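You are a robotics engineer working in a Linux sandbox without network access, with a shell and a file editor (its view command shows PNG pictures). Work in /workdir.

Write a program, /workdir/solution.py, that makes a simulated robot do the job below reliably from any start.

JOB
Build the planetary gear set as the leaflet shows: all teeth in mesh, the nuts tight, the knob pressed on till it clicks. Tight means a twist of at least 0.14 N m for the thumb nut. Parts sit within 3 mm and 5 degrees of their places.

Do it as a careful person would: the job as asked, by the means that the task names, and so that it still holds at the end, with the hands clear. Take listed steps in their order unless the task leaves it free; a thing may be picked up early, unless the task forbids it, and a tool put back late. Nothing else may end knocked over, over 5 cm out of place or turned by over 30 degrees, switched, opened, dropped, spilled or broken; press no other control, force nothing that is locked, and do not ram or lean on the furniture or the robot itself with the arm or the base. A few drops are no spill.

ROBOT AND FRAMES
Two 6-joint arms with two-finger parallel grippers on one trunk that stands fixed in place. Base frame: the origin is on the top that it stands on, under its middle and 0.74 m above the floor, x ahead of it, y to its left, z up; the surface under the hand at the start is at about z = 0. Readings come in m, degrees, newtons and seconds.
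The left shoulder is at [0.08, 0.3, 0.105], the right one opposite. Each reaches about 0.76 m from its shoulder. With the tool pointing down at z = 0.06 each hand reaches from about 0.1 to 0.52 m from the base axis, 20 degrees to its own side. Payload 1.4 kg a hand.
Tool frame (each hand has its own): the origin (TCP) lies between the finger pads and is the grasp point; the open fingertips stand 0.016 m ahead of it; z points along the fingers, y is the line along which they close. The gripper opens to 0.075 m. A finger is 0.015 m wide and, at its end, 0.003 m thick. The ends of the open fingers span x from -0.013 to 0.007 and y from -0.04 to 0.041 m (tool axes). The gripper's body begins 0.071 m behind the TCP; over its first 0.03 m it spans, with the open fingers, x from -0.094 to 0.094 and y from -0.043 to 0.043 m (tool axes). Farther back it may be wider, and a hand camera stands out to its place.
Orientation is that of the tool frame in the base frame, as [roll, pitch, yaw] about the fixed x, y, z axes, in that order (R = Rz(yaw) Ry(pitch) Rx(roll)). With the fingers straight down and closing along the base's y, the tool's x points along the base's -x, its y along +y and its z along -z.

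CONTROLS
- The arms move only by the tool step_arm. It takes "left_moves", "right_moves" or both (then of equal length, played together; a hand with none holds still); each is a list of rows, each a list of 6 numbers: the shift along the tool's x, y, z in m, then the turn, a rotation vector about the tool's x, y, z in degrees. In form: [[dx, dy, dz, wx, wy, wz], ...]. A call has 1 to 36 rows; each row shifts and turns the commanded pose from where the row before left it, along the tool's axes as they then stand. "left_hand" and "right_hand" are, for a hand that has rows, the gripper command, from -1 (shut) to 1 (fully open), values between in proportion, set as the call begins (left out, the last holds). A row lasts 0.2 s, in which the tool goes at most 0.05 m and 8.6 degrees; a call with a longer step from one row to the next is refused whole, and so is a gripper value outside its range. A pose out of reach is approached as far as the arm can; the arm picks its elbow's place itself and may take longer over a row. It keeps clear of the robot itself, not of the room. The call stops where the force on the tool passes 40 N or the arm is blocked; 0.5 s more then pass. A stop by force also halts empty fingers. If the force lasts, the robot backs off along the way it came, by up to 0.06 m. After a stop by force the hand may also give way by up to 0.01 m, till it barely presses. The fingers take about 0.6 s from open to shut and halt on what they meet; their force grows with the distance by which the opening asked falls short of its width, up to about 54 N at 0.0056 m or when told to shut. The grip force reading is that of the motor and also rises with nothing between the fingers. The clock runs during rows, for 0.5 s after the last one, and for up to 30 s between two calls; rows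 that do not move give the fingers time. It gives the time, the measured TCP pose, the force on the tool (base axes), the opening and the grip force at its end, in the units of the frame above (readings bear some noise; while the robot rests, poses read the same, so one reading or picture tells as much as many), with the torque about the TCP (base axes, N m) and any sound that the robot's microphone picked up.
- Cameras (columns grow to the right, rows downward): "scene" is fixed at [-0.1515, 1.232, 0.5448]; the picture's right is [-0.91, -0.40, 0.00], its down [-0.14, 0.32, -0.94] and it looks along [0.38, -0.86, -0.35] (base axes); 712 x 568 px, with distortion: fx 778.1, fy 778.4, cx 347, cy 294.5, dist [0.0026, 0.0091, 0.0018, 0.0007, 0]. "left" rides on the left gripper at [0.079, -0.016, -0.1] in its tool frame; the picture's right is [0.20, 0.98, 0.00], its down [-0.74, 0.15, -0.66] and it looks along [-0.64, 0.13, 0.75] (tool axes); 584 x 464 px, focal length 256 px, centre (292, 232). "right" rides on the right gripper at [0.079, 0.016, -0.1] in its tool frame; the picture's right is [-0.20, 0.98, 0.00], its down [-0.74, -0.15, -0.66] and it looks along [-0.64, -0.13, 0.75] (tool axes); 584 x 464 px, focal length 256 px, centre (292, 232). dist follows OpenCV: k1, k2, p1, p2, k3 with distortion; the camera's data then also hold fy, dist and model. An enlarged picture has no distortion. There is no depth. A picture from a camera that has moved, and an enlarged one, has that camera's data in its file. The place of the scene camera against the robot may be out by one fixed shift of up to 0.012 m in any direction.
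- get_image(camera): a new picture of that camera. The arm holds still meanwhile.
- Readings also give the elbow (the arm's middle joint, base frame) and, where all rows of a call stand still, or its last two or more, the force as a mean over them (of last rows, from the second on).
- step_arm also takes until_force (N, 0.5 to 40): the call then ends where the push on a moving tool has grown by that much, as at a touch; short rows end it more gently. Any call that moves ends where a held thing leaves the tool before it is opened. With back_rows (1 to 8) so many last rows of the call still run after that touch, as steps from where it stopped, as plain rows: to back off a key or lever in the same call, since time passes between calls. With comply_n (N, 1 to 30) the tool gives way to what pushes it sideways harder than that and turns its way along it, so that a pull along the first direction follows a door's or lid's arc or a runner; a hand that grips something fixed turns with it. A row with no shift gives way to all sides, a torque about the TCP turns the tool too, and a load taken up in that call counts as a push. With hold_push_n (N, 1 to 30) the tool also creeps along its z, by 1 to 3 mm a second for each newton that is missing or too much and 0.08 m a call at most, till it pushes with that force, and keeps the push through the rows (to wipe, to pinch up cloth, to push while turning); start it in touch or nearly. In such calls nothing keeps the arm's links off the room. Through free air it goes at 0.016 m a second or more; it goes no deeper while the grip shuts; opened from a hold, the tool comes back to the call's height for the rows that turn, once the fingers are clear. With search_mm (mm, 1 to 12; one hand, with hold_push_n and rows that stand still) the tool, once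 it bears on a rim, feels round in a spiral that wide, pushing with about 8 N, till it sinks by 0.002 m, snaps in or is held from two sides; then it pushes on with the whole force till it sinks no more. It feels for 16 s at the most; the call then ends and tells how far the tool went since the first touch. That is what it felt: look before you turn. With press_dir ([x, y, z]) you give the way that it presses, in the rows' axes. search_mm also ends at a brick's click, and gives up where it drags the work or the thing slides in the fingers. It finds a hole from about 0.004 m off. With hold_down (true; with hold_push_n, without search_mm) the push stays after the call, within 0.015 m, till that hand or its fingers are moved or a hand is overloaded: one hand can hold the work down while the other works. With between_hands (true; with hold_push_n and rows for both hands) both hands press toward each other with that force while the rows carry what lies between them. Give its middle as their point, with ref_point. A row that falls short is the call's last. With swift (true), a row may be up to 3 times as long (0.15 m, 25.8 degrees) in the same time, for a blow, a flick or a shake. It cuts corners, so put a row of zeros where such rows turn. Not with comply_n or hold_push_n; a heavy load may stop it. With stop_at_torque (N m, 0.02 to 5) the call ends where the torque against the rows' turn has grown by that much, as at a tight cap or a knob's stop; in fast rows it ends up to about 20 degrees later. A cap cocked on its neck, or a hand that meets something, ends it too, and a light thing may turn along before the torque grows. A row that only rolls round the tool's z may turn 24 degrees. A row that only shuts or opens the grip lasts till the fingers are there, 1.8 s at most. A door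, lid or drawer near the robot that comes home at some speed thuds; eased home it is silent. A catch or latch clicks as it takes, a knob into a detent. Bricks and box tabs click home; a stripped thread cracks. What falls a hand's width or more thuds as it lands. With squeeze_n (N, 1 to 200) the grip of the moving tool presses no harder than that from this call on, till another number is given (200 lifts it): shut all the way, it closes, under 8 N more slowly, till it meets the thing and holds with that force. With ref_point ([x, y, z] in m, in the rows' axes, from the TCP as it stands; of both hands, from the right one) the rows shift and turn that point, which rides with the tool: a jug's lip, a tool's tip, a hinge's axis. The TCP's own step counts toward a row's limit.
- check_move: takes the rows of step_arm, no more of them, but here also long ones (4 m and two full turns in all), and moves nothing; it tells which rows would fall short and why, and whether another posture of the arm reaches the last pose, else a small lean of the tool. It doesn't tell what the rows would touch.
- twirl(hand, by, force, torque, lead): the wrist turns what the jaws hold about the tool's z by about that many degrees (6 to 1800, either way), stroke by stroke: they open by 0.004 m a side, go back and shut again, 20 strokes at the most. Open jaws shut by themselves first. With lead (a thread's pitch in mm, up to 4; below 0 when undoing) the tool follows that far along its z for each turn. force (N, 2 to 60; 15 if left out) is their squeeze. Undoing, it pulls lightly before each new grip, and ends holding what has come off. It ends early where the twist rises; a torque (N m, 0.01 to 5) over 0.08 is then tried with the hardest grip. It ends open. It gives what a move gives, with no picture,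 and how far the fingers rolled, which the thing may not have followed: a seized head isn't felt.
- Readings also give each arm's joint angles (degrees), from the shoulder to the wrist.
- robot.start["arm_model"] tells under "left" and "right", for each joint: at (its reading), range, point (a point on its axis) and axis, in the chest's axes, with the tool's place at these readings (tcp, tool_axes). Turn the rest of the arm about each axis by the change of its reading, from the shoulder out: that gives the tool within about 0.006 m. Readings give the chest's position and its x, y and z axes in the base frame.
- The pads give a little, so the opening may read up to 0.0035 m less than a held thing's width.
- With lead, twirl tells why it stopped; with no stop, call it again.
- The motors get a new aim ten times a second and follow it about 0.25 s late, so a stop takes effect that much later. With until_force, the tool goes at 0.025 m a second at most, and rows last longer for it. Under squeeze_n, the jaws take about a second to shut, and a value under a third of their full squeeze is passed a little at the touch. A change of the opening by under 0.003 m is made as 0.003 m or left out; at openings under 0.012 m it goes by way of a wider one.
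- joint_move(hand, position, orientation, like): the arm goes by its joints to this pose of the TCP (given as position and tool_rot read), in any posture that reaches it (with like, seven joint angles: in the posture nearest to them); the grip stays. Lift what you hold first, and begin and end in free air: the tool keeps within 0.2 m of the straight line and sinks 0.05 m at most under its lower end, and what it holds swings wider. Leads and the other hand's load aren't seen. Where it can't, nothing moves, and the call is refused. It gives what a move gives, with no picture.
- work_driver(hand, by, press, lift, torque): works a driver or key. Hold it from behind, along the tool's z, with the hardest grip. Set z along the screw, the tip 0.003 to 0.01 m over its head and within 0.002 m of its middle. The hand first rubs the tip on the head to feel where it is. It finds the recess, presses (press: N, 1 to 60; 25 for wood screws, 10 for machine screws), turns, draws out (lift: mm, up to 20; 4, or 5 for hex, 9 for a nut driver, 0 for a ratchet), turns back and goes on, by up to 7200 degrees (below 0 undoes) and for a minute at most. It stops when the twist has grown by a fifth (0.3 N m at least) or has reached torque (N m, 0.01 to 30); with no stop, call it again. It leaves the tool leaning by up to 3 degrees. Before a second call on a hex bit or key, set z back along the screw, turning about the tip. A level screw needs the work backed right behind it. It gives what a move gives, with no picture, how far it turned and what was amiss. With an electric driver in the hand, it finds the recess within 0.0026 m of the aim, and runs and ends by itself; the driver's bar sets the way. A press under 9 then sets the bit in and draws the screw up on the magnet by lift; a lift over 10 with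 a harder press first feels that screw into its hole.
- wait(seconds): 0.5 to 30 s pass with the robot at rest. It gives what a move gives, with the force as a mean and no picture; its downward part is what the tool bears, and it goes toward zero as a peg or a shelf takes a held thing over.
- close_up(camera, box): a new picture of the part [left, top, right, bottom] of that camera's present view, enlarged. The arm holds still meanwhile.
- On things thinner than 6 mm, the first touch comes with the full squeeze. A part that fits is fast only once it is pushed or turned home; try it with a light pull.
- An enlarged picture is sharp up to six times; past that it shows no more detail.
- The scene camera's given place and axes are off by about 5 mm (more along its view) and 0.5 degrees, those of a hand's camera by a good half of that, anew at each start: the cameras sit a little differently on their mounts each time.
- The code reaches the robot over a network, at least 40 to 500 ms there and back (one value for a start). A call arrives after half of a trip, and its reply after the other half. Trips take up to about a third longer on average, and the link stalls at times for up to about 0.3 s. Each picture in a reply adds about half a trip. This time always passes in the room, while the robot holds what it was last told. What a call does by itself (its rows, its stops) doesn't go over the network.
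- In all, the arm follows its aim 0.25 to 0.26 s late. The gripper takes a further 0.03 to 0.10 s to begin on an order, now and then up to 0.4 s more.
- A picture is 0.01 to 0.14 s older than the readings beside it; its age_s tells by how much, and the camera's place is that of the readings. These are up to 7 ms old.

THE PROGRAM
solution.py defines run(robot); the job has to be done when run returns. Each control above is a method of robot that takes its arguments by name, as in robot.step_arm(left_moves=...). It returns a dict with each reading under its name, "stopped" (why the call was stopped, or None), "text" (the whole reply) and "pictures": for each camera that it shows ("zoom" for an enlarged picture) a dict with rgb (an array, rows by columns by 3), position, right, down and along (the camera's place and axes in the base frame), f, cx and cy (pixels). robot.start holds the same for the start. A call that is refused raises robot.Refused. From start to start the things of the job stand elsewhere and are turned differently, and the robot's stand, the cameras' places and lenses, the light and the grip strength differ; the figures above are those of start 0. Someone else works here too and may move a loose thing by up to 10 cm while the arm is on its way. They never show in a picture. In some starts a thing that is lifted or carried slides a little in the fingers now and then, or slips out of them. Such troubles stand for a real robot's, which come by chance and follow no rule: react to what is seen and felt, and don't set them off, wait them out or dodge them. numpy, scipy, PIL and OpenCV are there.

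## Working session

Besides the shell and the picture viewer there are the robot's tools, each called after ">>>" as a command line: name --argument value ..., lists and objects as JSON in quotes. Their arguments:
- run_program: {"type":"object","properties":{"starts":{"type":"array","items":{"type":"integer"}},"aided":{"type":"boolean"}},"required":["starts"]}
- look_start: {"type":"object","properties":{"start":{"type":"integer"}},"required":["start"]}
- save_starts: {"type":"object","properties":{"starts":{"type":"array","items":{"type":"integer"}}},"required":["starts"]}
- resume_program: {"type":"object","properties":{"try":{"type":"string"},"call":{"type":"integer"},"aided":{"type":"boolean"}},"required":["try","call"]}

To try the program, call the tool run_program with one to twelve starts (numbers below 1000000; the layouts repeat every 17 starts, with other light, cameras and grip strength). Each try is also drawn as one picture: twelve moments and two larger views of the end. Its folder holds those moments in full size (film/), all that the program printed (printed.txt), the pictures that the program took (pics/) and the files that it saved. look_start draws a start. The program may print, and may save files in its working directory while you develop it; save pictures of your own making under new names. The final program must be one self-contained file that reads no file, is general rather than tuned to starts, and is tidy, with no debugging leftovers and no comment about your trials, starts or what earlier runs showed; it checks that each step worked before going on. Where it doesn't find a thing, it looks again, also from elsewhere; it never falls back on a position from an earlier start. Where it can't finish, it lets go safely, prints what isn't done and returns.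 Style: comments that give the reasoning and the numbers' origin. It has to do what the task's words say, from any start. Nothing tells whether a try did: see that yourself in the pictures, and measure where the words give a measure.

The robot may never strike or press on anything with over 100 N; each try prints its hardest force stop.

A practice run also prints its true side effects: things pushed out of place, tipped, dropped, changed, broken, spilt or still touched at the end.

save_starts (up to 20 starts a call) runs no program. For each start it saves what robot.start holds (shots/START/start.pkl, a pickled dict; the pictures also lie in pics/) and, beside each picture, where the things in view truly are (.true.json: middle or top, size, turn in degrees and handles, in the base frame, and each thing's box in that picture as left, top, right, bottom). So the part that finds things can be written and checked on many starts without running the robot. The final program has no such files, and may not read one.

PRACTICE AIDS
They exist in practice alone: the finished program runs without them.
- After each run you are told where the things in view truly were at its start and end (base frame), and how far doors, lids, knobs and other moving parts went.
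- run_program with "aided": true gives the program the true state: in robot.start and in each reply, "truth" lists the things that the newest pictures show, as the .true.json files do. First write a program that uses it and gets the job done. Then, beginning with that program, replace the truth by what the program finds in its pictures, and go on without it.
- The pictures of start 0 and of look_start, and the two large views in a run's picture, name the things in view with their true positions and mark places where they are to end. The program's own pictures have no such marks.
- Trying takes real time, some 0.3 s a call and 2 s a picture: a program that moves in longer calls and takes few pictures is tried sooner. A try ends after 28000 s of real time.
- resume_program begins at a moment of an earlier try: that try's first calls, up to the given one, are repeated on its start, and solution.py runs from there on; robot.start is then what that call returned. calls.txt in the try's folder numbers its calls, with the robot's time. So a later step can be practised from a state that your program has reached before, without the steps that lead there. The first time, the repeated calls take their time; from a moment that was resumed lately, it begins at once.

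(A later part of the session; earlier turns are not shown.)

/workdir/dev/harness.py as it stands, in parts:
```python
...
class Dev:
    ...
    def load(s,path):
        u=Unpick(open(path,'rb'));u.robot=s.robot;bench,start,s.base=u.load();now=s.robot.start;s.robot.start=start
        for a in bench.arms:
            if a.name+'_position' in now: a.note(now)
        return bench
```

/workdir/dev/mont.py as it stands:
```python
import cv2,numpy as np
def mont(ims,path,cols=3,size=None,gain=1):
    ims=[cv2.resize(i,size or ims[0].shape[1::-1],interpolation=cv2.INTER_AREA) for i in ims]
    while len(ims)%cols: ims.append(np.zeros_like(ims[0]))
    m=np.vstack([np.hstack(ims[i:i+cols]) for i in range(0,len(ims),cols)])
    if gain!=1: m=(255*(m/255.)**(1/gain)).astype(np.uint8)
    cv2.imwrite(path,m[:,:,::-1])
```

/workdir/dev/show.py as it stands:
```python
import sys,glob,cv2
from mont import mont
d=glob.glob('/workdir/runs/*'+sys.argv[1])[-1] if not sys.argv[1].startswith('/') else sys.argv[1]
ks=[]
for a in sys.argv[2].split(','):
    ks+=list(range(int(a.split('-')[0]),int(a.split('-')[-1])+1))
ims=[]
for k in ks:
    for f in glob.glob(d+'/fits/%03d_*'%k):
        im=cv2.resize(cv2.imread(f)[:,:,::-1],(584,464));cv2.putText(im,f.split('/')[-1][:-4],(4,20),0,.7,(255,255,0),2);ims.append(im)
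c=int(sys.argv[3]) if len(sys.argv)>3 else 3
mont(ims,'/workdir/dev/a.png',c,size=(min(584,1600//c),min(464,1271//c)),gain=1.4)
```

>>> run_program --starts '[18,19,22,23,24,25,26,27,28,29,30,31]' --aided true

```text
start 18: the program ran to its end; ended at 1173 s after 864 calls; force stops 0; side effects: none; picture: runs/027_start18/film.png
truly, at the start (base frame, m): gear stand middle [0.463, -0.307, 0.038], turned -46.0 degrees; short spacer middle [0.284, 0.039, 0.004], turned 84.0 degrees; sealed bearing middle [0.221, -0.179, 0.004], turned 16.0 degrees; planet gear middle [0.285, -0.241, 0.011], turned -33.0 degrees; sun gear middle [0.298, -0.126, 0.019], turned 164.0 degrees; long spacer middle [0.439, -0.12, 0.013], turned 83.0 degrees; short spacer middle [0.159, -0.271, 0.004], turned -176.0 degrees; sealed bearing middle [0.385, -0.078, 0.004], turned 89.0 degrees; ring gear middle [0.823, -0.399, 0.009], turned -176.0 degrees; planet gear middle [0.366, 0.089, 0.011], turned -140.0 degrees; long spacer middle [0.377, -0.387, 0.013], turned 61.0 degrees; short spacer middle [0.361, -0.253, 0.004], turned -8.0 degrees; sealed bearing middle [0.38, -0.157, 0.004], turned 13.0 degrees; planet gear middle [0.099, -0.134, 0.011], turned -143.0 degrees; long spacer middle [0.685, -0.431, 0.013], turned 170.0 degrees; carrier plate middle [0.287, -0.495, 0.004], turned 143.0 degrees
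truly, at the end (base frame, m): gear stand middle [0.462, -0.304, 0.038], turned -44.0 degrees; planet gear middle [0.428, -0.295, 0.033], turned -50.0 degrees; sun gear middle [0.463, -0.304, 0.041], turned 164.0 degrees; long spacer middle [0.472, -0.338, 0.042], turned 111.0 degrees; ring gear middle [0.463, -0.304, 0.031], turned -179.0 degrees; planet gear middle [0.473, -0.338, 0.033], turned 155.0 degrees; long spacer middle [0.428, -0.295, 0.042], turned -179.0 degrees; planet gear middle [0.487, -0.278, 0.033], turned -154.0 degrees; long spacer middle [0.487, -0.278, 0.042], turned -102.0 degrees; carrier plate middle [0.464, -0.313, 0.059], turned -164.0 degrees; thumb nut middle [0.487, -0.278, 0.078], turned 116.0 degrees; thumb nut middle [0.473, -0.339, 0.078], turned 167.0 degrees; thumb nut middle [0.428, -0.296, 0.078], turned -137.0 degrees; hand knob middle [0.229, -0.076, 0.021], turned 165.0 degrees; leaflet middle [-0.201, 0.588, 0.133], turned -46.0 degrees; leaflet middle [0.121, 0.864, 0.133], turned 135.0 degrees
Trying again: the thumb nut has to be taken another way
done
calls 864 real 1482 cpu 114

start 19: the program ran to its end; ended at 1542 s after 1536 calls; force stops 0; side effects: none; picture: runs/027_start19/film.png
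truly, at the start (base frame, m): gear stand middle [0.446, -0.383, 0.038], turned -48.0 degrees; short spacer middle [0.331, -0.106, 0.004], turned -27.0 degrees; sealed bearing middle [0.356, -0.507, 0.004], turned -44.0 degrees; planet gear middle [0.12, -0.207, 0.011], turned 122.0 degrees; sun gear middle [0.211, -0.212, 0.019], turned -54.0 degrees; long spacer middle [0.273, -0.46, 0.013], turned -59.0 degrees; short spacer middle [0.377, -0.287, 0.004], turned -77.0 degrees; sealed bearing middle [0.193, -0.123, 0.004], turned -26.0 degrees; ring gear middle [0.615, -0.499, 0.009], turned -44.0 degrees; planet gear middle [0.302, 0.019, 0.011], turned -84.0 degrees; long spacer middle [0.319, -0.438, 0.013], turned 14.0 degrees; short spacer middle [0.558, -0.293, 0.004], turned -21.0 degrees; sealed bearing middle [0.466, -0.212, 0.004], turned -83.0 degrees; planet gear middle [0.304, -0.299, 0.011], turned 65.0 degrees; long spacer middle [0.452, -0.545, 0.013], turned 131.0 degrees; carrier plate middle [0.522, -0.678, 0.004], turned 150.0 degrees
truly, at the end (base frame, m): gear stand middle [0.446, -0.383, 0.038], turned -48.0 degrees; short spacer middle [0.412, -0.372, 0.018], turned -15.0 degrees; sealed bearing middle [0.453, -0.418, 0.026], turned 22.0 degrees; planet gear middle [0.12, -0.207, 0.011], turned 122.0 degrees; sun gear middle [0.211, -0.212, 0.019], turned -54.0 degrees; long spacer middle [0.273, -0.46, 0.013], turned -59.0 degrees; short spacer middle [0.473, -0.36, 0.018], turned -154.0 degrees; ring gear middle [0.615, -0.499, 0.009], turned -44.0 degrees; planet gear middle [0.412, -0.371, 0.033], turned -155.0 degrees; long spacer middle [0.319, -0.438, 0.013], turned 14.0 degrees; short spacer middle [0.453, -0.419, 0.018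], turned 19.0 degrees; planet gear middle [0.473, -0.36, 0.033], turned 134.0 degrees; long spacer middle [0.452, -0.545, 0.013], turned 131.0 degrees; carrier plate middle [0.522, -0.678, 0.004], turned 150.0 degrees; thumb nut middle [0.478, -0.601, 0.007], turned 30.0 degrees; thumb nut middle [0.749, -0.634, 0.007], turned 168.0 degrees
Trying again: no bearing where it was seen
FAILED at 8 planet gear it did not work out in 16 tries
calls 1536 real 1523 cpu 172

start 22: the program ran to its end; ended at 1091 s after 815 calls; force stops 0; side effects: none; picture: runs/027_start22/film.png
truly, at the start (base frame, m): gear stand middle [0.416, -0.268, 0.038], turned -43.0 degrees; short spacer middle [0.484, -0.142, 0.004], turned 146.0 degrees; sealed bearing middle [0.28, -0.15, 0.004], turned 178.0 degrees; planet gear middle [0.133, -0.207, 0.011], turned -112.0 degrees; sun gear middle [0.361, 0.078, 0.019], turned 68.0 degrees; long spacer middle [0.557, -0.305, 0.013], turned 70.0 degrees; short spacer middle [0.314, -0.077, 0.004], turned -154.0 degrees; sealed bearing middle [0.245, -0.189, 0.004], turned 91.0 degrees; ring gear middle [0.77, -0.479, 0.009], turned 31.0 degrees; planet gear middle [0.321, -0.435, 0.011], turned -2.0 degrees; long spacer middle [0.514, -0.164, 0.013], turned 7.0 degrees; short spacer middle [0.203, -0.325, 0.004], turned -1.0 degrees; sealed bearing middle [0.583, -0.268, 0.004], turned -163.0 degrees; planet gear middle [0.38, -0.11, 0.011], turned 131.0 degrees; long spacer middle [0.387, -0.405, 0.013], turned 150.0 degrees; carrier plate middle [0.643, -0.63, 0.004], turned 88.0 degrees
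truly, at the end (base frame, m): gear stand middle [0.416, -0.268, 0.038], turned -43.0 degrees; planet gear middle [0.441, -0.242, 0.033], turned -80.0 degrees; sun gear middle [0.416, -0.267, 0.041], turned -47.0 degrees; long spacer middle [0.426, -0.302, 0.042], turned 40.0 degrees; ring gear middle [0.417, -0.268, 0.031], turned 19.0 degrees; planet gear middle [0.381, -0.26, 0.033], turned 24.0 degrees; long spacer middle [0.381, -0.26, 0.042], turned 114.0 degrees; planet gear middle [0.426, -0.302, 0.033], turned 101.0 degrees; long spacer middle [0.441, -0.242, 0.042], turned -179.0 degrees; carrier plate middle [0.407, -0.265, 0.059], turned 77.0 degrees; thumb nut middle [0.426, -0.302, 0.078], turned 172.0 degrees; thumb nut middle [0.381, -0.259, 0.078], turned -89.0 degrees; thumb nut middle [0.44, -0.242, 0.078], turned 82.0 degrees; hand knob middle [0.241, -0.098, 0.021], turned 145.0 degrees; leaflet middle [-0.195, 0.589, 0.133], turned -45.0 degrees; leaflet middle [0.121, 0.864, 0.133], turned 135.0 degrees
Trying again: the planet gear has to be taken another way
Trying again: the carrier has to be taken another way
done
calls 815 real 1329 cpu 99

start 23: the program ran to its end; ended at 1003 s after 744 calls; force stops 0; side effects: none; picture: runs/027_start23/film.png
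truly, at the start (base frame, m): gear stand middle [0.38, -0.3, 0.038], turned -42.0 degrees; short spacer middle [0.292, -0.197, 0.004], turned 113.0 degrees; sealed bearing middle [0.16, 0.055, 0.004], turned 36.0 degrees; planet gear middle [0.237, -0.084, 0.011], turned -41.0 degrees; sun gear middle [0.22, 0.028, 0.019], turned -48.0 degrees; long spacer middle [0.457, -0.455, 0.013], turned -26.0 degrees; short spacer middle [0.471, -0.407, 0.004], turned -36.0 degrees; sealed bearing middle [0.119, -0.061, 0.004], turned 167.0 degrees; ring gear middle [0.652, -0.437, 0.009], turned -144.0 degrees; planet gear middle [0.217, -0.165, 0.011], turned 30.0 degrees; long spacer middle [0.332, -0.45, 0.013], turned 172.0 degrees; short spacer middle [0.539, -0.397, 0.004], turned -66.0 degrees; sealed bearing middle [0.253, -0.348, 0.004], turned -70.0 degrees; planet gear middle [0.134, -0.368, 0.011], turned 20.0 degrees; long spacer middle [0.451, -0.159, 0.013], turned -155.0 degrees; carrier plate middle [0.416, -0.576, 0.004], turned -178.0 degrees
truly, at the end (base frame, m): gear stand middle [0.38, -0.3, 0.038], turned -42.0 degrees; sealed bearing middle [0.391, -0.335, 0.026], turned -173.0 degrees; planet gear middle [0.344, -0.293, 0.033], turned -93.0 degrees; sun gear middle [0.22, 0.028, 0.019], turned -48.0 degrees; long spacer middle [0.457, -0.455, 0.013], turned -26.0 degrees; ring gear middle [0.652, -0.437, 0.009], turned -144.0 degrees; planet gear middle [0.403, -0.273, 0.033], turned -1.0 degrees; long spacer middle [0.301, -0.479, 0.013], turned 173.0 degrees; short spacer middle [0.391, -0.334, 0.018], turned -62.0 degrees; planet gear middle [0.134, -0.368, 0.011], turned 20.0 degrees; long spacer middle [0.451, -0.159, 0.013], turned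 -155.0 degrees; carrier plate middle [0.416, -0.576, 0.004], turned -178.0 degrees; thumb nut middle [0.503, -0.357, 0.007], turned 124.0 degrees; thumb nut middle [0.298, -0.119, 0.007], turned -65.0 degrees; thumb nut middle [0.503, -0.244, 0.007], turned 177.0 degrees; hand knob middle [0.328, -0.054, 0.021], turned 136.0 degrees
Trying again: no bearing where it was seen
Trying again: no bearing where it was seen
Trying again: no long spacer where it was seen
Trying again: no bearing where it was seen
Trying again: no long spacer where it was seen
Trying again: no long spacer where it was seen
Trying again: no bearing where it was seen
Trying again: no long spacer where it was seen
FAILED at 8 planet gear it did not work out in 16 tries
calls 744 real 996 cpu 109

start 24: the program ran to its end; ended at 821 s after 662 calls; force stops 0; side effects: none; picture: runs/027_start24/film.png
truly, at the start (base frame, m): gear stand middle [0.372, 0.195, 0.038], turned 176.0 degrees; sealed bearing middle [0.188, 0.299, 0.004], turned 151.0 degrees; planet gear middle [0.385, 0.343, 0.011], turned -97.0 degrees; sun gear middle [0.423, 0.595, 0.019], turned -83.0 degrees; long spacer middle [0.281, 0.048, 0.013], turned 82.0 degrees; sealed bearing middle [0.213, 0.423, 0.004], turned -107.0 degrees; ring gear middle [0.408, -0.209, 0.009], turned 14.0 degrees; planet gear middle [0.128, 0.454, 0.011], turned -156.0 degrees; short spacer middle [0.312, 0.538, 0.004], turned 98.0 degrees; sealed bearing middle [0.437, 0.479, 0.004], turned 30.0 degrees; planet gear middle [0.268, 0.335, 0.011], turned 108.0 degrees; long spacer middle [0.487, -0.038, 0.013], turned -114.0 degrees; carrier plate middle [0.354, 0.025, 0.004], turned -97.0 degrees; thumb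 nut middle [0.225, 0.164, 0.007], turned 73.0 degrees; thumb nut middle [0.231, 0.226, 0.007], turned 65.0 degrees; thumb nut middle [0.45, 0.032, 0.007], turned 175.0 degrees
truly, at the end (base frame, m): gear stand middle [0.375, 0.197, 0.038], turned 174.0 degrees; planet gear middle [0.347, 0.219, 0.033], turned -160.0 degrees; sun gear middle [0.375, 0.197, 0.041], turned 6.0 degrees; long spacer middle [0.408, 0.212, 0.042], turned 108.0 degrees; ring gear middle [0.375, 0.198, 0.031], turned 98.0 degrees; planet gear middle [0.371, 0.161, 0.033], turned 74.0 degrees; sealed bearing middle [0.346, 0.218, 0.025], turned 53.0 degrees; planet gear middle [0.408, 0.211, 0.033], turned 73.0 degrees; long spacer middle [0.346, 0.219, 0.042], turned -89.0 degrees; carrier plate middle [0.383, 0.2, 0.059], turned -66.0 degrees; thumb nut middle [0.408, 0.212, 0.078], turned 98.0 degrees; thumb nut middle [0.371, 0.161, 0.078], turned 95.0 degrees; thumb nut middle [0.346, 0.218, 0.078], turned -77.0 degrees; hand knob middle [0.285, 0.451, 0.021], turned 179.0 degrees
done
calls 662 real 1071 cpu 88

start 25: the program ran to its end; ended at 986 s after 671 calls; force stops 0; side effects: none; picture: runs/027_start25/film.png
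truly, at the start (base frame, m): gear stand middle [0.398, -0.385, 0.038], turned 34.0 degrees; short spacer middle [0.388, -0.192, 0.004], turned 48.0 degrees; sealed bearing middle [0.225, -0.163, 0.004], turned 139.0 degrees; planet gear middle [0.175, -0.341, 0.011], turned 54.0 degrees; sun gear middle [0.071, -0.149, 0.019], turned -156.0 degrees; long spacer middle [0.48, -0.151, 0.013], turned -32.0 degrees; short spacer middle [0.264, -0.291, 0.004], turned -87.0 degrees; sealed bearing middle [0.52, -0.26, 0.004], turned 44.0 degrees; ring gear middle [0.712, -0.446, 0.009], turned -41.0 degrees; planet gear middle [0.469, -0.225, 0.011], turned -48.0 degrees; long spacer middle [0.31, -0.245, 0.013], turned -32.0 degrees; short spacer middle [0.537, -0.424, 0.004], turned 8.0 degrees; sealed bearing middle [0.341, -0.174, 0.004], turned 132.0 degrees; planet gear middle [0.416, -0.125, 0.011], turned -3.0 degrees; long spacer middle [0.479, -0.512, 0.013], turned -9.0 degrees; carrier plate middle [0.533, -0.611, 0.004], turned -99.0 degrees
truly, at the end (base frame, m): gear stand middle [0.398, -0.385, 0.038], turned 34.0 degrees; planet gear middle [0.434, -0.382, 0.033], turned -4.0 degrees; sun gear middle [0.398, -0.385, 0.041], turned 177.0 degrees; long spacer middle [0.383, -0.417, 0.042], turned -14.0 degrees; ring gear middle [0.4, -0.384, 0.031], turned 1.0 degrees; planet gear middle [0.383, -0.417, 0.033], turned -79.0 degrees; planet gear middle [0.379, -0.355, 0.033], turned -58.0 degrees; long spacer middle [0.434, -0.382, 0.042], turned -95.0 degrees; carrier plate middle [0.407, -0.383, 0.059], turned -86.0 degrees; thumb nut middle [0.378, -0.355, 0.078], turned -46.0 degrees; thumb nut middle [0.434, -0.382, 0.078], turned -1.0 degrees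; thumb nut middle [0.382, -0.417, 0.078], turned -155.0 degrees; hand knob middle [0.252, -0.059, 0.021], turned 85.0 degrees; leaflet middle [-0.19, 0.592, 0.133], turned -44.0 degrees; leaflet middle [0.121, 0.864, 0.133], turned 135.0 degrees; purple tray middle [-0.166, 0.152, 0.014], turned -48.0 degrees
Trying again: the planet gear has to be taken another way
Trying again: the planet gear has to be taken another way
Trying again: the ring gear has to be taken another way
done
calls 671 real 1147 cpu 87

start 26: the program ran to its end; ended at 875 s after 741 calls; force stops 0; side effects: none; picture: runs/027_start26/film.png
truly, at the start (base frame, m): gear stand middle [0.187, -0.414, 0.038], turned 66.0 degrees; short spacer middle [0.267, -0.528, 0.004], turned -11.0 degrees; sealed bearing middle [0.436, -0.293, 0.004], turned 124.0 degrees; planet gear middle [0.035, -0.144, 0.011], turned -71.0 degrees; sun gear middle [0.376, -0.16, 0.019], turned -76.0 degrees; long spacer middle [0.357, -0.43, 0.013], turned -160.0 degrees; sealed bearing middle [0.433, -0.391, 0.004], turned 61.0 degrees; ring gear middle [0.749, -0.456, 0.009], turned 20.0 degrees; planet gear middle [0.313, -0.306, 0.011], turned 152.0 degrees; long spacer middle [0.469, -0.451, 0.013], turned -91.0 degrees; short spacer middle [0.358, -0.227, 0.004], turned -17.0 degrees; sealed bearing middle [0.215, -0.027, 0.004], turned -90.0 degrees; planet gear middle [0.213, -0.134, 0.011], turned -166.0 degrees; long spacer middle [0.461, -0.534, 0.013], turned -90.0 degrees; carrier plate middle [0.568, -0.553, 0.004], turned -107.0 degrees; thumb nut middle [0.577, -0.425, 0.007], turned -6.0 degrees
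truly, at the end (base frame, m): gear stand middle [0.187, -0.414, 0.038], turned 66.0 degrees; planet gear middle [0.155, -0.399, 0.033], turned 142.0 degrees; sun gear middle [0.187, -0.414, 0.041], turned -96.0 degrees; ring gear middle [0.188, -0.414, 0.031], turned -10.0 degrees; planet gear middle [0.216, -0.392, 0.033], turned 117.0 degrees; long spacer middle [0.217, -0.392, 0.042], turned -57.0 degrees; planet gear middle [0.191, -0.449, 0.033], turned 92.0 degrees; long spacer middle [0.191, -0.45, 0.042], turned -13.0 degrees; carrier plate middle [0.188, -0.423, 0.059], turned -174.0 degrees; thumb nut middle [0.216, -0.393, 0.078], turned 1.0 degrees; thumb nut middle [0.19, -0.449, 0.078], turned -139.0 degrees; thumb nut middle [0.154, -0.399, 0.078], turned 141.0 degrees; hand knob middle [0.288, 0.001, 0.021], turned 16.0 degrees; leaflet middle [-0.238, 0.505, 0.133], turned -45.0 degrees; leaflet middle [0.05, 0.793, 0.133], turned 135.0 degrees
done
calls 741 real 1074 cpu 88

start 27: the program ran to its end; ended at 1136 s after 752 calls; force stops 0; side effects: none; picture: runs/027_start27/film.png
truly, at the start (base frame, m): gear stand middle [0.349, -0.331, 0.038], turned -47.0 degrees; short spacer middle [0.209, -0.275, 0.004], turned 26.0 degrees; sealed bearing middle [0.415, -0.22, 0.004], turned 90.0 degrees; planet gear middle [0.178, -0.121, 0.011], turned -2.0 degrees; long spacer middle [0.616, -0.542, 0.013], turned 16.0 degrees; sealed bearing middle [0.217, -0.378, 0.004], turned 48.0 degrees; ring gear middle [0.663, -0.426, 0.009], turned -28.0 degrees; planet gear middle [0.312, -0.132, 0.011], turned -10.0 degrees; long spacer middle [0.464, -0.559, 0.013], turned 161.0 degrees; short spacer middle [0.444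, -0.498, 0.004], turned -96.0 degrees; sealed bearing middle [0.165, -0.256, 0.004], turned 8.0 degrees; planet gear middle [0.259, -0.072, 0.011], turned -95.0 degrees; long spacer middle [0.43, -0.414, 0.013], turned 65.0 degrees; carrier plate middle [0.231, -0.484, 0.004], turned 55.0 degrees; thumb nut middle [0.339, -0.677, 0.007], turned -100.0 degrees; thumb nut middle [0.45, -0.261, 0.007], turned 113.0 degrees
truly, at the end (base frame, m): gear stand middle [0.349, -0.331, 0.038], turned -47.0 degrees; planet gear middle [0.375, -0.306, 0.033], turned -63.0 degrees; sun gear middle [0.348, -0.331, 0.041], turned 63.0 degrees; long spacer middle [0.357, -0.366, 0.042], turned 44.0 degrees; ring gear middle [0.35, -0.331, 0.031], turned -101.0 degrees; planet gear middle [0.315, -0.32, 0.033], turned -64.0 degrees; long spacer middle [0.315, -0.32, 0.042], turned -172.0 degrees; planet gear middle [0.357, -0.365, 0.033], turned -163.0 degrees; long spacer middle [0.375, -0.306, 0.042], turned 77.0 degrees; carrier plate middle [0.35, -0.34, 0.059], turned -167.0 degrees; thumb nut middle [0.357, -0.366, 0.078], turned 28.0 degrees; thumb nut middle [0.375, -0.306, 0.078], turned 108.0 degrees; thumb nut middle [0.314, -0.32, 0.078], turned 173.0 degrees; hand knob middle [0.178, -0.003, 0.021], turned -19.0 degrees; leaflet middle [-0.273, 0.54, 0.133], turned -45.0 degrees; leaflet middle [0.015, 0.828, 0.133], turned 135.0 degrees
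Trying again: the bearing has to be taken another way
Trying again: the bearing has to be taken another way
done
calls 752 real 1430 cpu 97

start 28: the program ran to its end; ended at 1307 s after 1202 calls; force stops 0; side effects: none; picture: runs/027_start28/film.png
truly, at the start (base frame, m): gear stand middle [0.31, 0.164, 0.038], turned -97.0 degrees; short spacer middle [0.429, 0.22, 0.004], turned 124.0 degrees; sealed bearing middle [0.407, 0.279, 0.004], turned -174.0 degrees; planet gear middle [0.458, 0.528, 0.011], turned 19.0 degrees; sun gear middle [0.34, 0.515, 0.019], turned -22.0 degrees; long spacer middle [0.182, 0.172, 0.013], turned -161.0 degrees; short spacer middle [0.445, 0.078, 0.004], turned -42.0 degrees; sealed bearing middle [0.365, 0.434, 0.004], turned -56.0 degrees; ring gear middle [0.39, -0.171, 0.009], turned 170.0 degrees; planet gear middle [0.403, 0.348, 0.011], turned -108.0 degrees; short spacer middle [0.449, 0.162, 0.004], turned -167.0 degrees; sealed bearing middle [0.262, 0.387, 0.004], turned 108.0 degrees; planet gear middle [0.243, 0.322, 0.011], turned 96.0 degrees; carrier plate middle [0.124, -0.126, 0.004], turned 7.0 degrees; thumb nut middle [0.299, 0.026, 0.007], turned 149.0 degrees; thumb nut middle [0.152, 0.289, 0.007], turned -72.0 degrees
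truly, at the end (base frame, m): gear stand middle [0.312, 0.165, 0.038], turned -95.0 degrees; short spacer middle [0.348, 0.161, 0.018], turned 151.0 degrees; sealed bearing middle [0.292, 0.135, 0.025], turned 152.0 degrees; planet gear middle [0.292, 0.136, 0.033], turned -103.0 degrees; sun gear middle [0.311, 0.165, 0.041], turned -65.0 degrees; long spacer middle [0.348, 0.162, 0.042], turned -119.0 degrees; short spacer middle [0.292, 0.135, 0.018], turned 26.0 degrees; sealed bearing middle [0.297, 0.198, 0.025], turned -42.0 degrees; ring gear middle [0.313, 0.165, 0.031], turned 157.0 degrees; planet gear middle [0.297, 0.198, 0.033], turned -158.0 degrees; long spacer middle [0.291, 0.135, 0.042], turned 97.0 degrees; short spacer middle [0.297, 0.198, 0.018], turned -64.0 degrees; planet gear middle [0.348, 0.162, 0.033], turned 50.0 degrees; long spacer middle [0.297, 0.198, 0.042], turned -68.0 degrees; carrier plate middle [0.308, 0.173, 0.059], turned 25.0 degrees; thumb nut middle [0.347, 0.161, 0.078], turned 174.0 degrees
Trying again: no planet gear where it was seen
Trying again: the fingers do not get down round the carrier
Trying again: the left arm fell short
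FAILED at 17 thumb nut it did not work out in 16 tries
calls 1202 real 1566 cpu 146

start 29: the program ran to its end; ended at 1032 s after 846 calls; force stops 0; side effects: none; picture: runs/027_start29/film.png
truly, at the start (base frame, m): gear stand middle [0.431, -0.287, 0.038], turned -40.0 degrees; short spacer middle [0.373, -0.388, 0.004], turned -138.0 degrees; sealed bearing middle [0.254, -0.201, 0.004], turned -87.0 degrees; planet gear middle [0.227, -0.01, 0.011], turned -131.0 degrees; sun gear middle [0.394, -0.133, 0.019], turned -60.0 degrees; long spacer middle [0.505, -0.553, 0.013], turned -154.0 degrees; short spacer middle [0.463, -0.065, 0.004], turned 79.0 degrees; sealed bearing middle [0.035, -0.11, 0.004], turned 30.0 degrees; ring gear middle [0.744, -0.402, 0.009], turned -105.0 degrees; planet gear middle [0.278, -0.066, 0.011], turned 159.0 degrees; long spacer middle [0.236, -0.293, 0.013], turned -84.0 degrees; short spacer middle [0.17, -0.282, 0.004], turned 101.0 degrees; sealed bearing middle [0.185, 0.024, 0.004], turned -141.0 degrees; planet gear middle [0.102, 0.059, 0.011], turned 30.0 degrees; long spacer middle [0.406, -0.417, 0.013], turned 113.0 degrees; carrier plate middle [0.68, -0.574, 0.004], turned -129.0 degrees
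truly, at the end (base frame, m): gear stand middle [0.431, -0.287, 0.038], turned -40.0 degrees; planet gear middle [0.396, -0.281, 0.033], turned 179.0 degrees; sun gear middle [0.431, -0.287, 0.041], turned 139.0 degrees; long spacer middle [0.443, -0.322, 0.042], turned -137.0 degrees; ring gear middle [0.431, -0.288, 0.031], turned -102.0 degrees; planet gear middle [0.454, -0.26, 0.033], turned 100.0 degrees; long spacer middle [0.454, -0.26, 0.042], turned -22.0 degrees; planet gear middle [0.443, -0.322, 0.033], turned -2.0 degrees; long spacer middle [0.396, -0.28, 0.042], turned 160.0 degrees; carrier plate middle [0.434, -0.295, 0.059], turned -160.0 degrees; thumb nut middle [0.395, -0.281, 0.078], turned -11.0 degrees; thumb nut middle [0.455, -0.259, 0.078], turned -139.0 degrees; thumb nut middle [0.443, -0.321, 0.078], turned 123.0 degrees; hand knob middle [0.494, -0.149, 0.021], turned 33.0 degrees; leaflet middle [-0.204, 0.613, 0.133], turned -45.0 degrees; purple tray middle [-0.202, 0.187, 0.014], turned -48.0 degrees
Trying again: the fingers do not get down round the bearing
Trying again: the fingers do not get down round the bearing
Trying again: the fingers do not get down round the bearing
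Trying again: no sun gear where it was seen
Trying again: the ring gear has to be taken another way
Trying again: the stand is not where it was
done
calls 846 real 1552 cpu 108

start 30: the program ran to its end; ended at 1372 s after 944 calls; force stops 0; side effects: none; picture: runs/027_start30/film.png
truly, at the start (base frame, m): gear stand middle [0.447, -0.326, 0.038], turned -50.0 degrees; short spacer middle [0.379, -0.528, 0.004], turned 0.0 degrees; sealed bearing middle [0.542, -0.211, 0.004], turned 96.0 degrees; planet gear middle [0.462, -0.1, 0.011], turned 95.0 degrees; sun gear middle [0.185, -0.05, 0.019], turned -37.0 degrees; long spacer middle [0.494, -0.151, 0.013], turned 149.0 degrees; short spacer middle [0.25, -0.369, 0.004], turned -92.0 degrees; sealed bearing middle [0.354, -0.194, 0.004], turned -4.0 degrees; ring gear middle [0.807, -0.389, 0.009], turned 109.0 degrees; planet gear middle [0.273, -0.433, 0.011], turned -107.0 degrees; long spacer middle [0.498, -0.435, 0.013], turned -166.0 degrees; short spacer middle [0.532, -0.408, 0.004], turned 45.0 degrees; sealed bearing middle [0.432, 0.036, 0.004], turned 25.0 degrees; planet gear middle [0.219, -0.237, 0.011], turned 8.0 degrees; long spacer middle [0.595, -0.22, 0.013], turned -150.0 degrees; carrier plate middle [0.663, -0.581, 0.004], turned 176.0 degrees
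truly, at the end (base frame, m): gear stand middle [0.442, -0.318, 0.038], turned -46.0 degrees; planet gear middle [0.45, -0.353, 0.033], turned 60.0 degrees; sun gear middle [0.442, -0.318, 0.041], turned -36.0 degrees; long spacer middle [0.494, -0.151, 0.013], turned 149.0 degrees; ring gear middle [0.312, -0.159, 0.009], turned 141.0 degrees; planet gear middle [0.407, -0.309, 0.033], turned -36.0 degrees; long spacer middle [0.498, -0.435, 0.013], turned -166.0 degrees; planet gear middle [0.467, -0.293, 0.033], turned 14.0 degrees; long spacer middle [0.595, -0.22, 0.013], turned -150.0 degrees; carrier plate middle [0.663, -0.581, 0.004], turned 176.0 degrees; thumb nut middle [0.482, -0.558, 0.007], turned -168.0 degrees; thumb nut middle [0.641, -0.471, 0.007], turned -38.0 degrees; thumb nut middle [0.525, -0.478, 0.007], turned 17.0 degrees; hand knob middle [0.327, -0.039, 0.021], turned -17.0 degrees; leaflet middle [-0.197, 0.595, 0.133], turned -44.0 degrees; leaflet middle [0.121, 0.864, 0.133], turned 135.0 degrees
Trying again: the right arm can't reach
Trying again: the right arm fell short
Trying again: no ring gear where it was seen
Trying again: the stand is not where it was
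Trying again: the ring gear does not go down
Trying again: the ring gear does not go down
Trying again: the ring gear does not go down
Trying again: the ring gear does not go down
Trying again: the ring gear does not go down
FAILED at 10 ring gear it did not work out in 16 tries
calls 944 real 2018 cpu 115

start 31: the program ran to its end; ended at 1044 s after 792 calls; force stops 0; side effects: none; picture: runs/027_start31/film.png
truly, at the start (base frame, m): gear stand middle [0.293, 0.074, 0.038], turned -94.0 degrees; short spacer middle [0.354, 0.219, 0.004], turned -156.0 degrees; sealed bearing middle [0.319, 0.268, 0.004], turned 165.0 degrees; planet gear middle [0.22, 0.423, 0.011], turned -59.0 degrees; sun gear middle [0.46, 0.299, 0.019], turned 42.0 degrees; long spacer middle [0.165, 0.155, 0.013], turned -122.0 degrees; short spacer middle [0.228, -0.057, 0.004], turned 94.0 degrees; sealed bearing middle [0.204, 0.186, 0.004], turned -179.0 degrees; ring gear middle [0.519, -0.239, 0.009], turned -13.0 degrees; planet gear middle [0.173, 0.28, 0.011], turned 110.0 degrees; long spacer middle [0.477, -0.045, 0.013], turned 85.0 degrees; short spacer middle [0.431, 0.099, 0.004], turned 146.0 degrees; sealed bearing middle [0.414, 0.031, 0.004], turned -114.0 degrees; planet gear middle [0.44, 0.159, 0.011], turned 134.0 degrees; long spacer middle [0.411, -0.136, 0.013], turned -125.0 degrees; carrier plate middle [0.185, -0.223, 0.004], turned 112.0 degrees
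truly, at the end (base frame, m): gear stand middle [0.293, 0.074, 0.038], turned -94.0 degrees; short spacer middle [0.329, 0.071, 0.018], turned -157.0 degrees; sealed bearing middle [0.278, 0.106, 0.025], turned -83.0 degrees; planet gear middle [0.278, 0.106, 0.033], turned -138.0 degrees; sun gear middle [0.293, 0.074, 0.041], turned 19.0 degrees; ring gear middle [0.295, 0.073, 0.031], turned -43.0 degrees; planet gear middle [0.329, 0.071, 0.033], turned 171.0 degrees; long spacer middle [0.278, 0.106, 0.042], turned 79.0 degrees; short spacer middle [0.274, 0.044, 0.018], turned 164.0 degrees; planet gear middle [0.274, 0.044, 0.033], turned 124.0 degrees; long spacer middle [0.274, 0.044, 0.042], turned -118.0 degrees; carrier plate middle [0.288, 0.067, 0.059], turned 146.0 degrees; thumb nut middle [0.278, 0.106, 0.078], turned 176.0 degrees; thumb nut middle [0.273, 0.044, 0.078], turned 2.0 degrees; hand knob middle [0.375, 0.311, 0.021], turned 176.0 degrees
Trying again: the planet gear has to be taken another way
Trying again: the fingers do not get down round the long spacer
done
calls 792 real 1446 cpu 97
```

```bash
cd /workdir/runs; L(){ grep -vE "things|checkpoint| look " 027_start$1/log.txt | sed -n "/job $2 /,\$p" | cut -c1-${4:-125} | head -$3; }; echo 19; L 19 8 8; echo 23; L 23 8 14; echo 28; L 28 17 14; echo 30; L 30 10 300 | grep -E "====|TROUBLE|raked|gate|stand|held" | head -40
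```

```text
19
353 ######## job 8 planet gear t 427 real 524
23
338 ######## job 8 planet gear t 484 real 542
393 ==== pick thumb nut right [ 180.5 -247.2] r 0.132 tilt 0
395 sight thumb nut [0.2 0.  1. ] z 0.974 q0.80 n217 #80
398 sight thumb nut [-0.2  0.2 -0.3] z 0.657 q0.76 n217 #81
402 at grasp [ 0.1  0.3 -0.4] [-0.9 -0.9 -0.4]
403 closed 24.5 [-0.1  0.7 -0. ] [ 0.7 -0.2  0.2]
405 held thumb nut [ 0.7 -0.2  0.3] lean 0.807 slid 0.772 [ 0.5 -0.3  0.4] 1.26 q0.77 n202 #82
405 ==== put down thumb nut [ 298.6 -119.8   -0.3]
407 held thumb nut [-0.1 -0.1  0. ] lean 0.933 slid 0.705 [-0.2 -0.1  0. ] 1.06 q0.70 n200 #83
409   sink 18.4 owed 0.42 [0.2 0.2 0.6]
410   sink 17.8 owed 11.8 [ 1.5  0.2 10. ]
466 ==== pick bearing right [ 131.1 -541. ] r 0.251 tilt 0
468 sight bearing [  6.9 -10.7  -0.2] z -0.226 q0.04 n178 #84
475 TROUBLE no bearing where it was seen
28
644 ######## job 17 thumb nut t 779 real 1.11e+03
645 ==== rake thumb nut [138.5 292.2] 0.1 [25.  0.] 1
647 sight thumb nut [-6.3 -1.7  1.1] z 1.11 q0.81 n217 #157
649 sight thumb nut [ 0.1 -0.5  0.4] z 1.49 q0.73 n206 #158
651   sink 9.19 owed 1.19 [ 0.1 -0.1  2.1]
652   sink 8.41 owed 10.6 [ 2.1  1.2 13.2]
653 raked [ 97.   -9.5 -12.5] [-0.3  0.5  0.3]
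713 ==== pick knob left [152.5 515.9] r 0.235 tilt 0
715 sight knob [-2.9 -3.3  1.1] z 1.06 q0.93 n156 #161
717 sight knob [-0.2 -0.1  0.4] z 1.43 q0.89 n169 #162
719 at grasp [ 0.3 -0.5 -0.9] [-0.2 -0.3  0.2]
720 closed 40.7 [ 0.4 -0.2 -0.8] [ 0.1 -0.7  0.1]
722 held knob [-0.3 -0.3 -0.4] lean 1.16 slid 0.849 [-0.3 -0.3 -0.4] 1.21 q0.85 n155 #163
722 ==== put down knob [240.5 540.2   1.2]
30
413 ==== rake ring gear [ 827.1 -360. ] 0.1 [50.  0.] 1
415 TROUBLE the right arm can't reach
416 ==== rake ring gear [ 829.2 -361.2] 0.1 [55.  0.] -1
424 raked [-96.7   7.3  -1.4] [ 1.7 -1.4  0.9]
484 ==== pick ring gear right [ 734.9 -352.7] r 0.677 tilt 45
490 TROUBLE the right arm fell short
595 ==== rake ring gear [ 732.4 -352.6] 0.06 [45.  0.] 1
604 raked [-53.7   6.7   2. ] [0.8 0.8 0.1]
664 ==== pick ring gear right [ 683. -349.] r 0.625 tilt 40
675 TROUBLE no ring gear where it was seen
714 ==== pick ring gear right [ 695.1 -346.9] r 0.637 tilt 40
724 held ring gear [ 1.4 -0.7 -0.5] lean 1.11 slid 0.914 [ 1.4 -0.7 -0.5] 1.12 q0.72 n270 #131
724 ==== put down ring gear [ 318.9 -161.    -0.6]
726 held ring gear [ 0.1 -0.   0.1] lean 1.44 slid 0.839 [ 0.1 -0.   0.1] 1.44 q0.84 n267 #132
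733 ==== pick ring gear right [ 327.6 -157.4] r 0.303 tilt 0
743 held ring gear [-0.6 -0.2 -0. ] lean 0.467 slid 0.795 [-0.6 -0.2 -0. ] 0.456 q0.79 n330 #135
745 stand [ -2.8  -0.5  -4.1   3.1   1.2 -16.1] q0.31 n326 #136
745 TROUBLE the stand is not where it was
745 ==== put down ring gear [ 325.8 -157.7    0.5]
747 held ring gear [-0.1  0.   0. ] lean 0.119 slid 0.822 [-0.1  0.   0. ] 0.119 q0.82 n331 #137
756 found stand [-7.7  1.5  0.   0.   0.  60.1] q0.92 n518 #139
756 ==== pick ring gear right [ 326.2 -157.7] r 0.302 tilt 10
764 held ring gear [-2.4 -0.  -0.4] lean 1.23 slid 0.891 [-4.  -0.5  0.7] 1.02 q0.36 n313 #142
766 stand [-0.6 -0.3 -0.3 -1.4  0.1  3.4] q0.85 n289 #143
767 held ring gear [ 0.  -0.   0.1] lean 0.223 slid 0.933 [ 0.  -0.   0.1] 0.224 q0.93 n312 #144
769 stand [-0.3  0.5 -0.3 -2.4 -1.3 -0.1] q0.80 n295 #145
770 held ring gear [-0. -0.  0.] lean 0.116 slid 0.904 [-0. -0.  0.] 0.115 q0.90 n312 #146
771 gate 34 [ 0.3 -0.3 38.5] [-1.1 -0.3  0.6]
781 stand [-0.  -0.1 -0.2 -1.6 -2.8  0.6] q0.76 n283 #147
782 held ring gear [ 0.   0.  -0.1] lean 0.893 slid 0.891 [ 0.   0.  -0.1] 0.895 q0.89 n312 #148
782 gate 34 [-0.8 -1.1 35.7] [-0.3 -0.1 -2.4]
791 TROUBLE the ring gear does not go down
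793 ==== put down ring gear [ 326.4 -157.     0.3]
795 held ring gear [ 0.1  0.1 -0.3] lean 0.844 slid 0.868 [ 0.1  0.1 -0.3] 0.844 q0.87 n311 #149
801 ==== pick ring gear right [ 326.9 -156. ] r 0.303 tilt 20
811 held ring gear [-0.9 -0.2  0.1] lean 0.481 slid 0.879 [-0.9 -0.2  0.1] 0.479 q0.88 n307 #152
813 stand [ 0.5 -0.4  0.2 -0.6 -1.8 -0.4] q0.84 n279 #153
814 held ring gear [-0.1 -0.   0. ] lean 0.51 slid 0.928 [-0.1 -0.   0. ] 0.507 q0.93 n308 #154
816 stand [ 0.3 -0.1 -0.1 -1.4 -4.3 -2. ] q0.90 n287 #155
817 held ring gear [-0.1 -0.   0. ] lean 0.148 slid 0.916 [-0.1 -0.   0. ] 0.152 q0.92 n310 #156
```

```bash
cd /workdir/dev; cat > moved.py <<'EOF'
"""When did the stand truly move?"""
import sys;from rec import *
for d in sum([glob.glob('/workdir/runs/'+a) for a in sys.argv[1:]],[]):
    n=0;last=None;log=open(d+'/log.txt').read().split('\n');n0=0
    for name,k,r in load(d):
        if name in('mark','start'): continue
        n+=1
        if isinstance(r,dict) and r.get('pictures'):
          for t in r.get('truth') or []:
            if t['name']=='gear stand':
                v=np.r_[np.array(t['centre'][:2])*1e3,t['yaw']]
                if last is not None and np.abs(v-last).max()>1.2:
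                    ctx=[l[:60] for l in log if l and l.split()[0].isdigit() and int(l.split()[0])<=n and ('====' in l or '####' in l)][-1]
                    print(d[-11:],n0,n,(v-last).round(1),ctx)
                last=v;n0=n
EOF
python moved.py '025*' '027*'; grep -vE "things|checkpoint| look " ../runs/027_start30/log.txt | sed -n '/^771/,/^791/p' | cut -c1-110
```

```text
/025_start0 391 398 [ 2. -1. -1.] 368 ==== pick sun gear left [258.4 223.7] r 0.213 tilt 0
027_start24 384 392 [ 3.  2. -2.] 363 ==== pick sun gear left [402.3 612.5] r 0.463 tilt 0
027_start30 488 493 [-5.  8.  4.] 484 ==== pick ring gear right [ 734.9 -352.7] r 0.677 tilt 4
027_start28 395 403 [2. 1. 2.] 370 ==== pick sun gear left [317.1 526.8] r 0.343 tilt 0
027_start18 458 466 [-1.  3.  2.] 438 ==== pick sun gear right [ 295.9 -135.1] r 0.288 tilt 0
771 gate 34 [ 0.3 -0.3 38.5] [-1.1 -0.3  0.6]
772   sink 4.86 owed 5.86 [-0.2 -0.6  4.3]
773   rocked 1.2 32 [ 2.2 -0.8  3.8]
774   rocked 2.2 31.8 [ 0.5 -0.8  3.9]
775   rocked 2.2 31.8 [-1.5 -0.8  2.5]
776   sink 3.51 owed 4.51 [ 0.7 -1.1  6.1]
777   sink 3.33 owed 8.84 [ 0.8 -0.9  8.8]
781 stand [-0.  -0.1 -0.2 -1.6 -2.8  0.6] q0.76 n283 #147
782 held ring gear [ 0.   0.  -0.1] lean 0.893 slid 0.891 [ 0.   0.  -0.1] 0.895 q0.89 n312 #148
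782 gate 34 [-0.8 -1.1 35.7] [-0.3 -0.1 -2.4]
783   sink 4.04 owed 5.04 [ 1.2 -0.5  1.5]
784   rocked 1.2 31.9 [ 0.9 -0.2  0.6]
785   sink 3 owed 4 [ 1.3 -0.2  3.2]
786   sink 2.38 owed 7.38 [ 0.8 -0.1  3.9]
787   rocked 2.2 30.2 [-0.6 -0.4  3.3]
788   sink 7.52 owed 8.52 [ 1.4 -1.   9.7]
789   rocked 1.2 29.4 [-0.1 -1.2  8. ]
790   rocked 2.2 29.3 [-0.4 -0.7  8.2]
791   rocked 2.2 29.3 [-0.9 -1.   7.2]
```

```bash
cd /workdir/dev; grep -vE "things|checkpoint| look " ../runs/027_start30/log.txt | sed -n '/^817/,$p' | grep -E "pick|rocked|gate|TROU" | cut -c1-70 | tr '\n' '|' | cut -c1-2600; python show.py 027_start30 146,148,156,131 2
```

```text
818 gate 34 [-0.5 -0.1 38.1] [ 1.   0.  -0.3]|822   rocked 1.2 26.7 [-0.3 -2.   7.8]|823   rocked 2.2 25.9 [-0.1 -2.2  7.6]|824   rocked 2.2 26.1 [-2.  -1.2  7.2]|824 TROUBLE the ring gear does not go down|834 ==== pick ring gear right [ 327.5 -155. ] r 0.304 tilt 0|852 gate 34 [ 0.2  0.4 37.1] [ 2.6 -0.8 -0.2]|855   rocked 1.2 30.5 [ 2.5 -1.3  2.4]|859   rocked 1.2 29.5 [ 1.2 -1.7  8.1]|860   rocked 2.2 29.3 [ 1.6 -2.3  8.9]|861   rocked 2.2 29.1 [ 1.2 -2.4  8.6]|861 TROUBLE the ring gear does not go down|873 ==== pick ring gear right [ 326.  -153.6] r 0.304 tilt 10|889 gate 34 [ 0.1  0.1 36.9] [-2.1 -0.2 -0.3]|891   rocked 1.2 31.9 [ 1.4 -0.8  2.4]|895   rocked 1.2 26.8 [ 0.1 -1.4  9.1]|896   rocked 2.2 26.8 [-1.5 -1.7  9. ]|897   rocked 2.2 26.8 [-2.8 -1.2  8.4]|897 TROUBLE the ring gear does not go down|907 ==== pick ring gear right [ 323.6 -152.1] r 0.302 tilt 0|923 gate 34 [ 0.6 -0.3 38.5] [ 0.4  0.  -0.3]|926   rocked 1.2 30.2 [ 0.6 -0.7  3.4]|928   rocked 1.2 29.3 [ 2.  -2.2  7.8]|929   rocked 2.2 29 [-0.1 -1.9  7.2]|930   rocked 2.2 28.9 [ 1.  -2.8  7.6]|930 TROUBLE the ring gear does not go down|
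```

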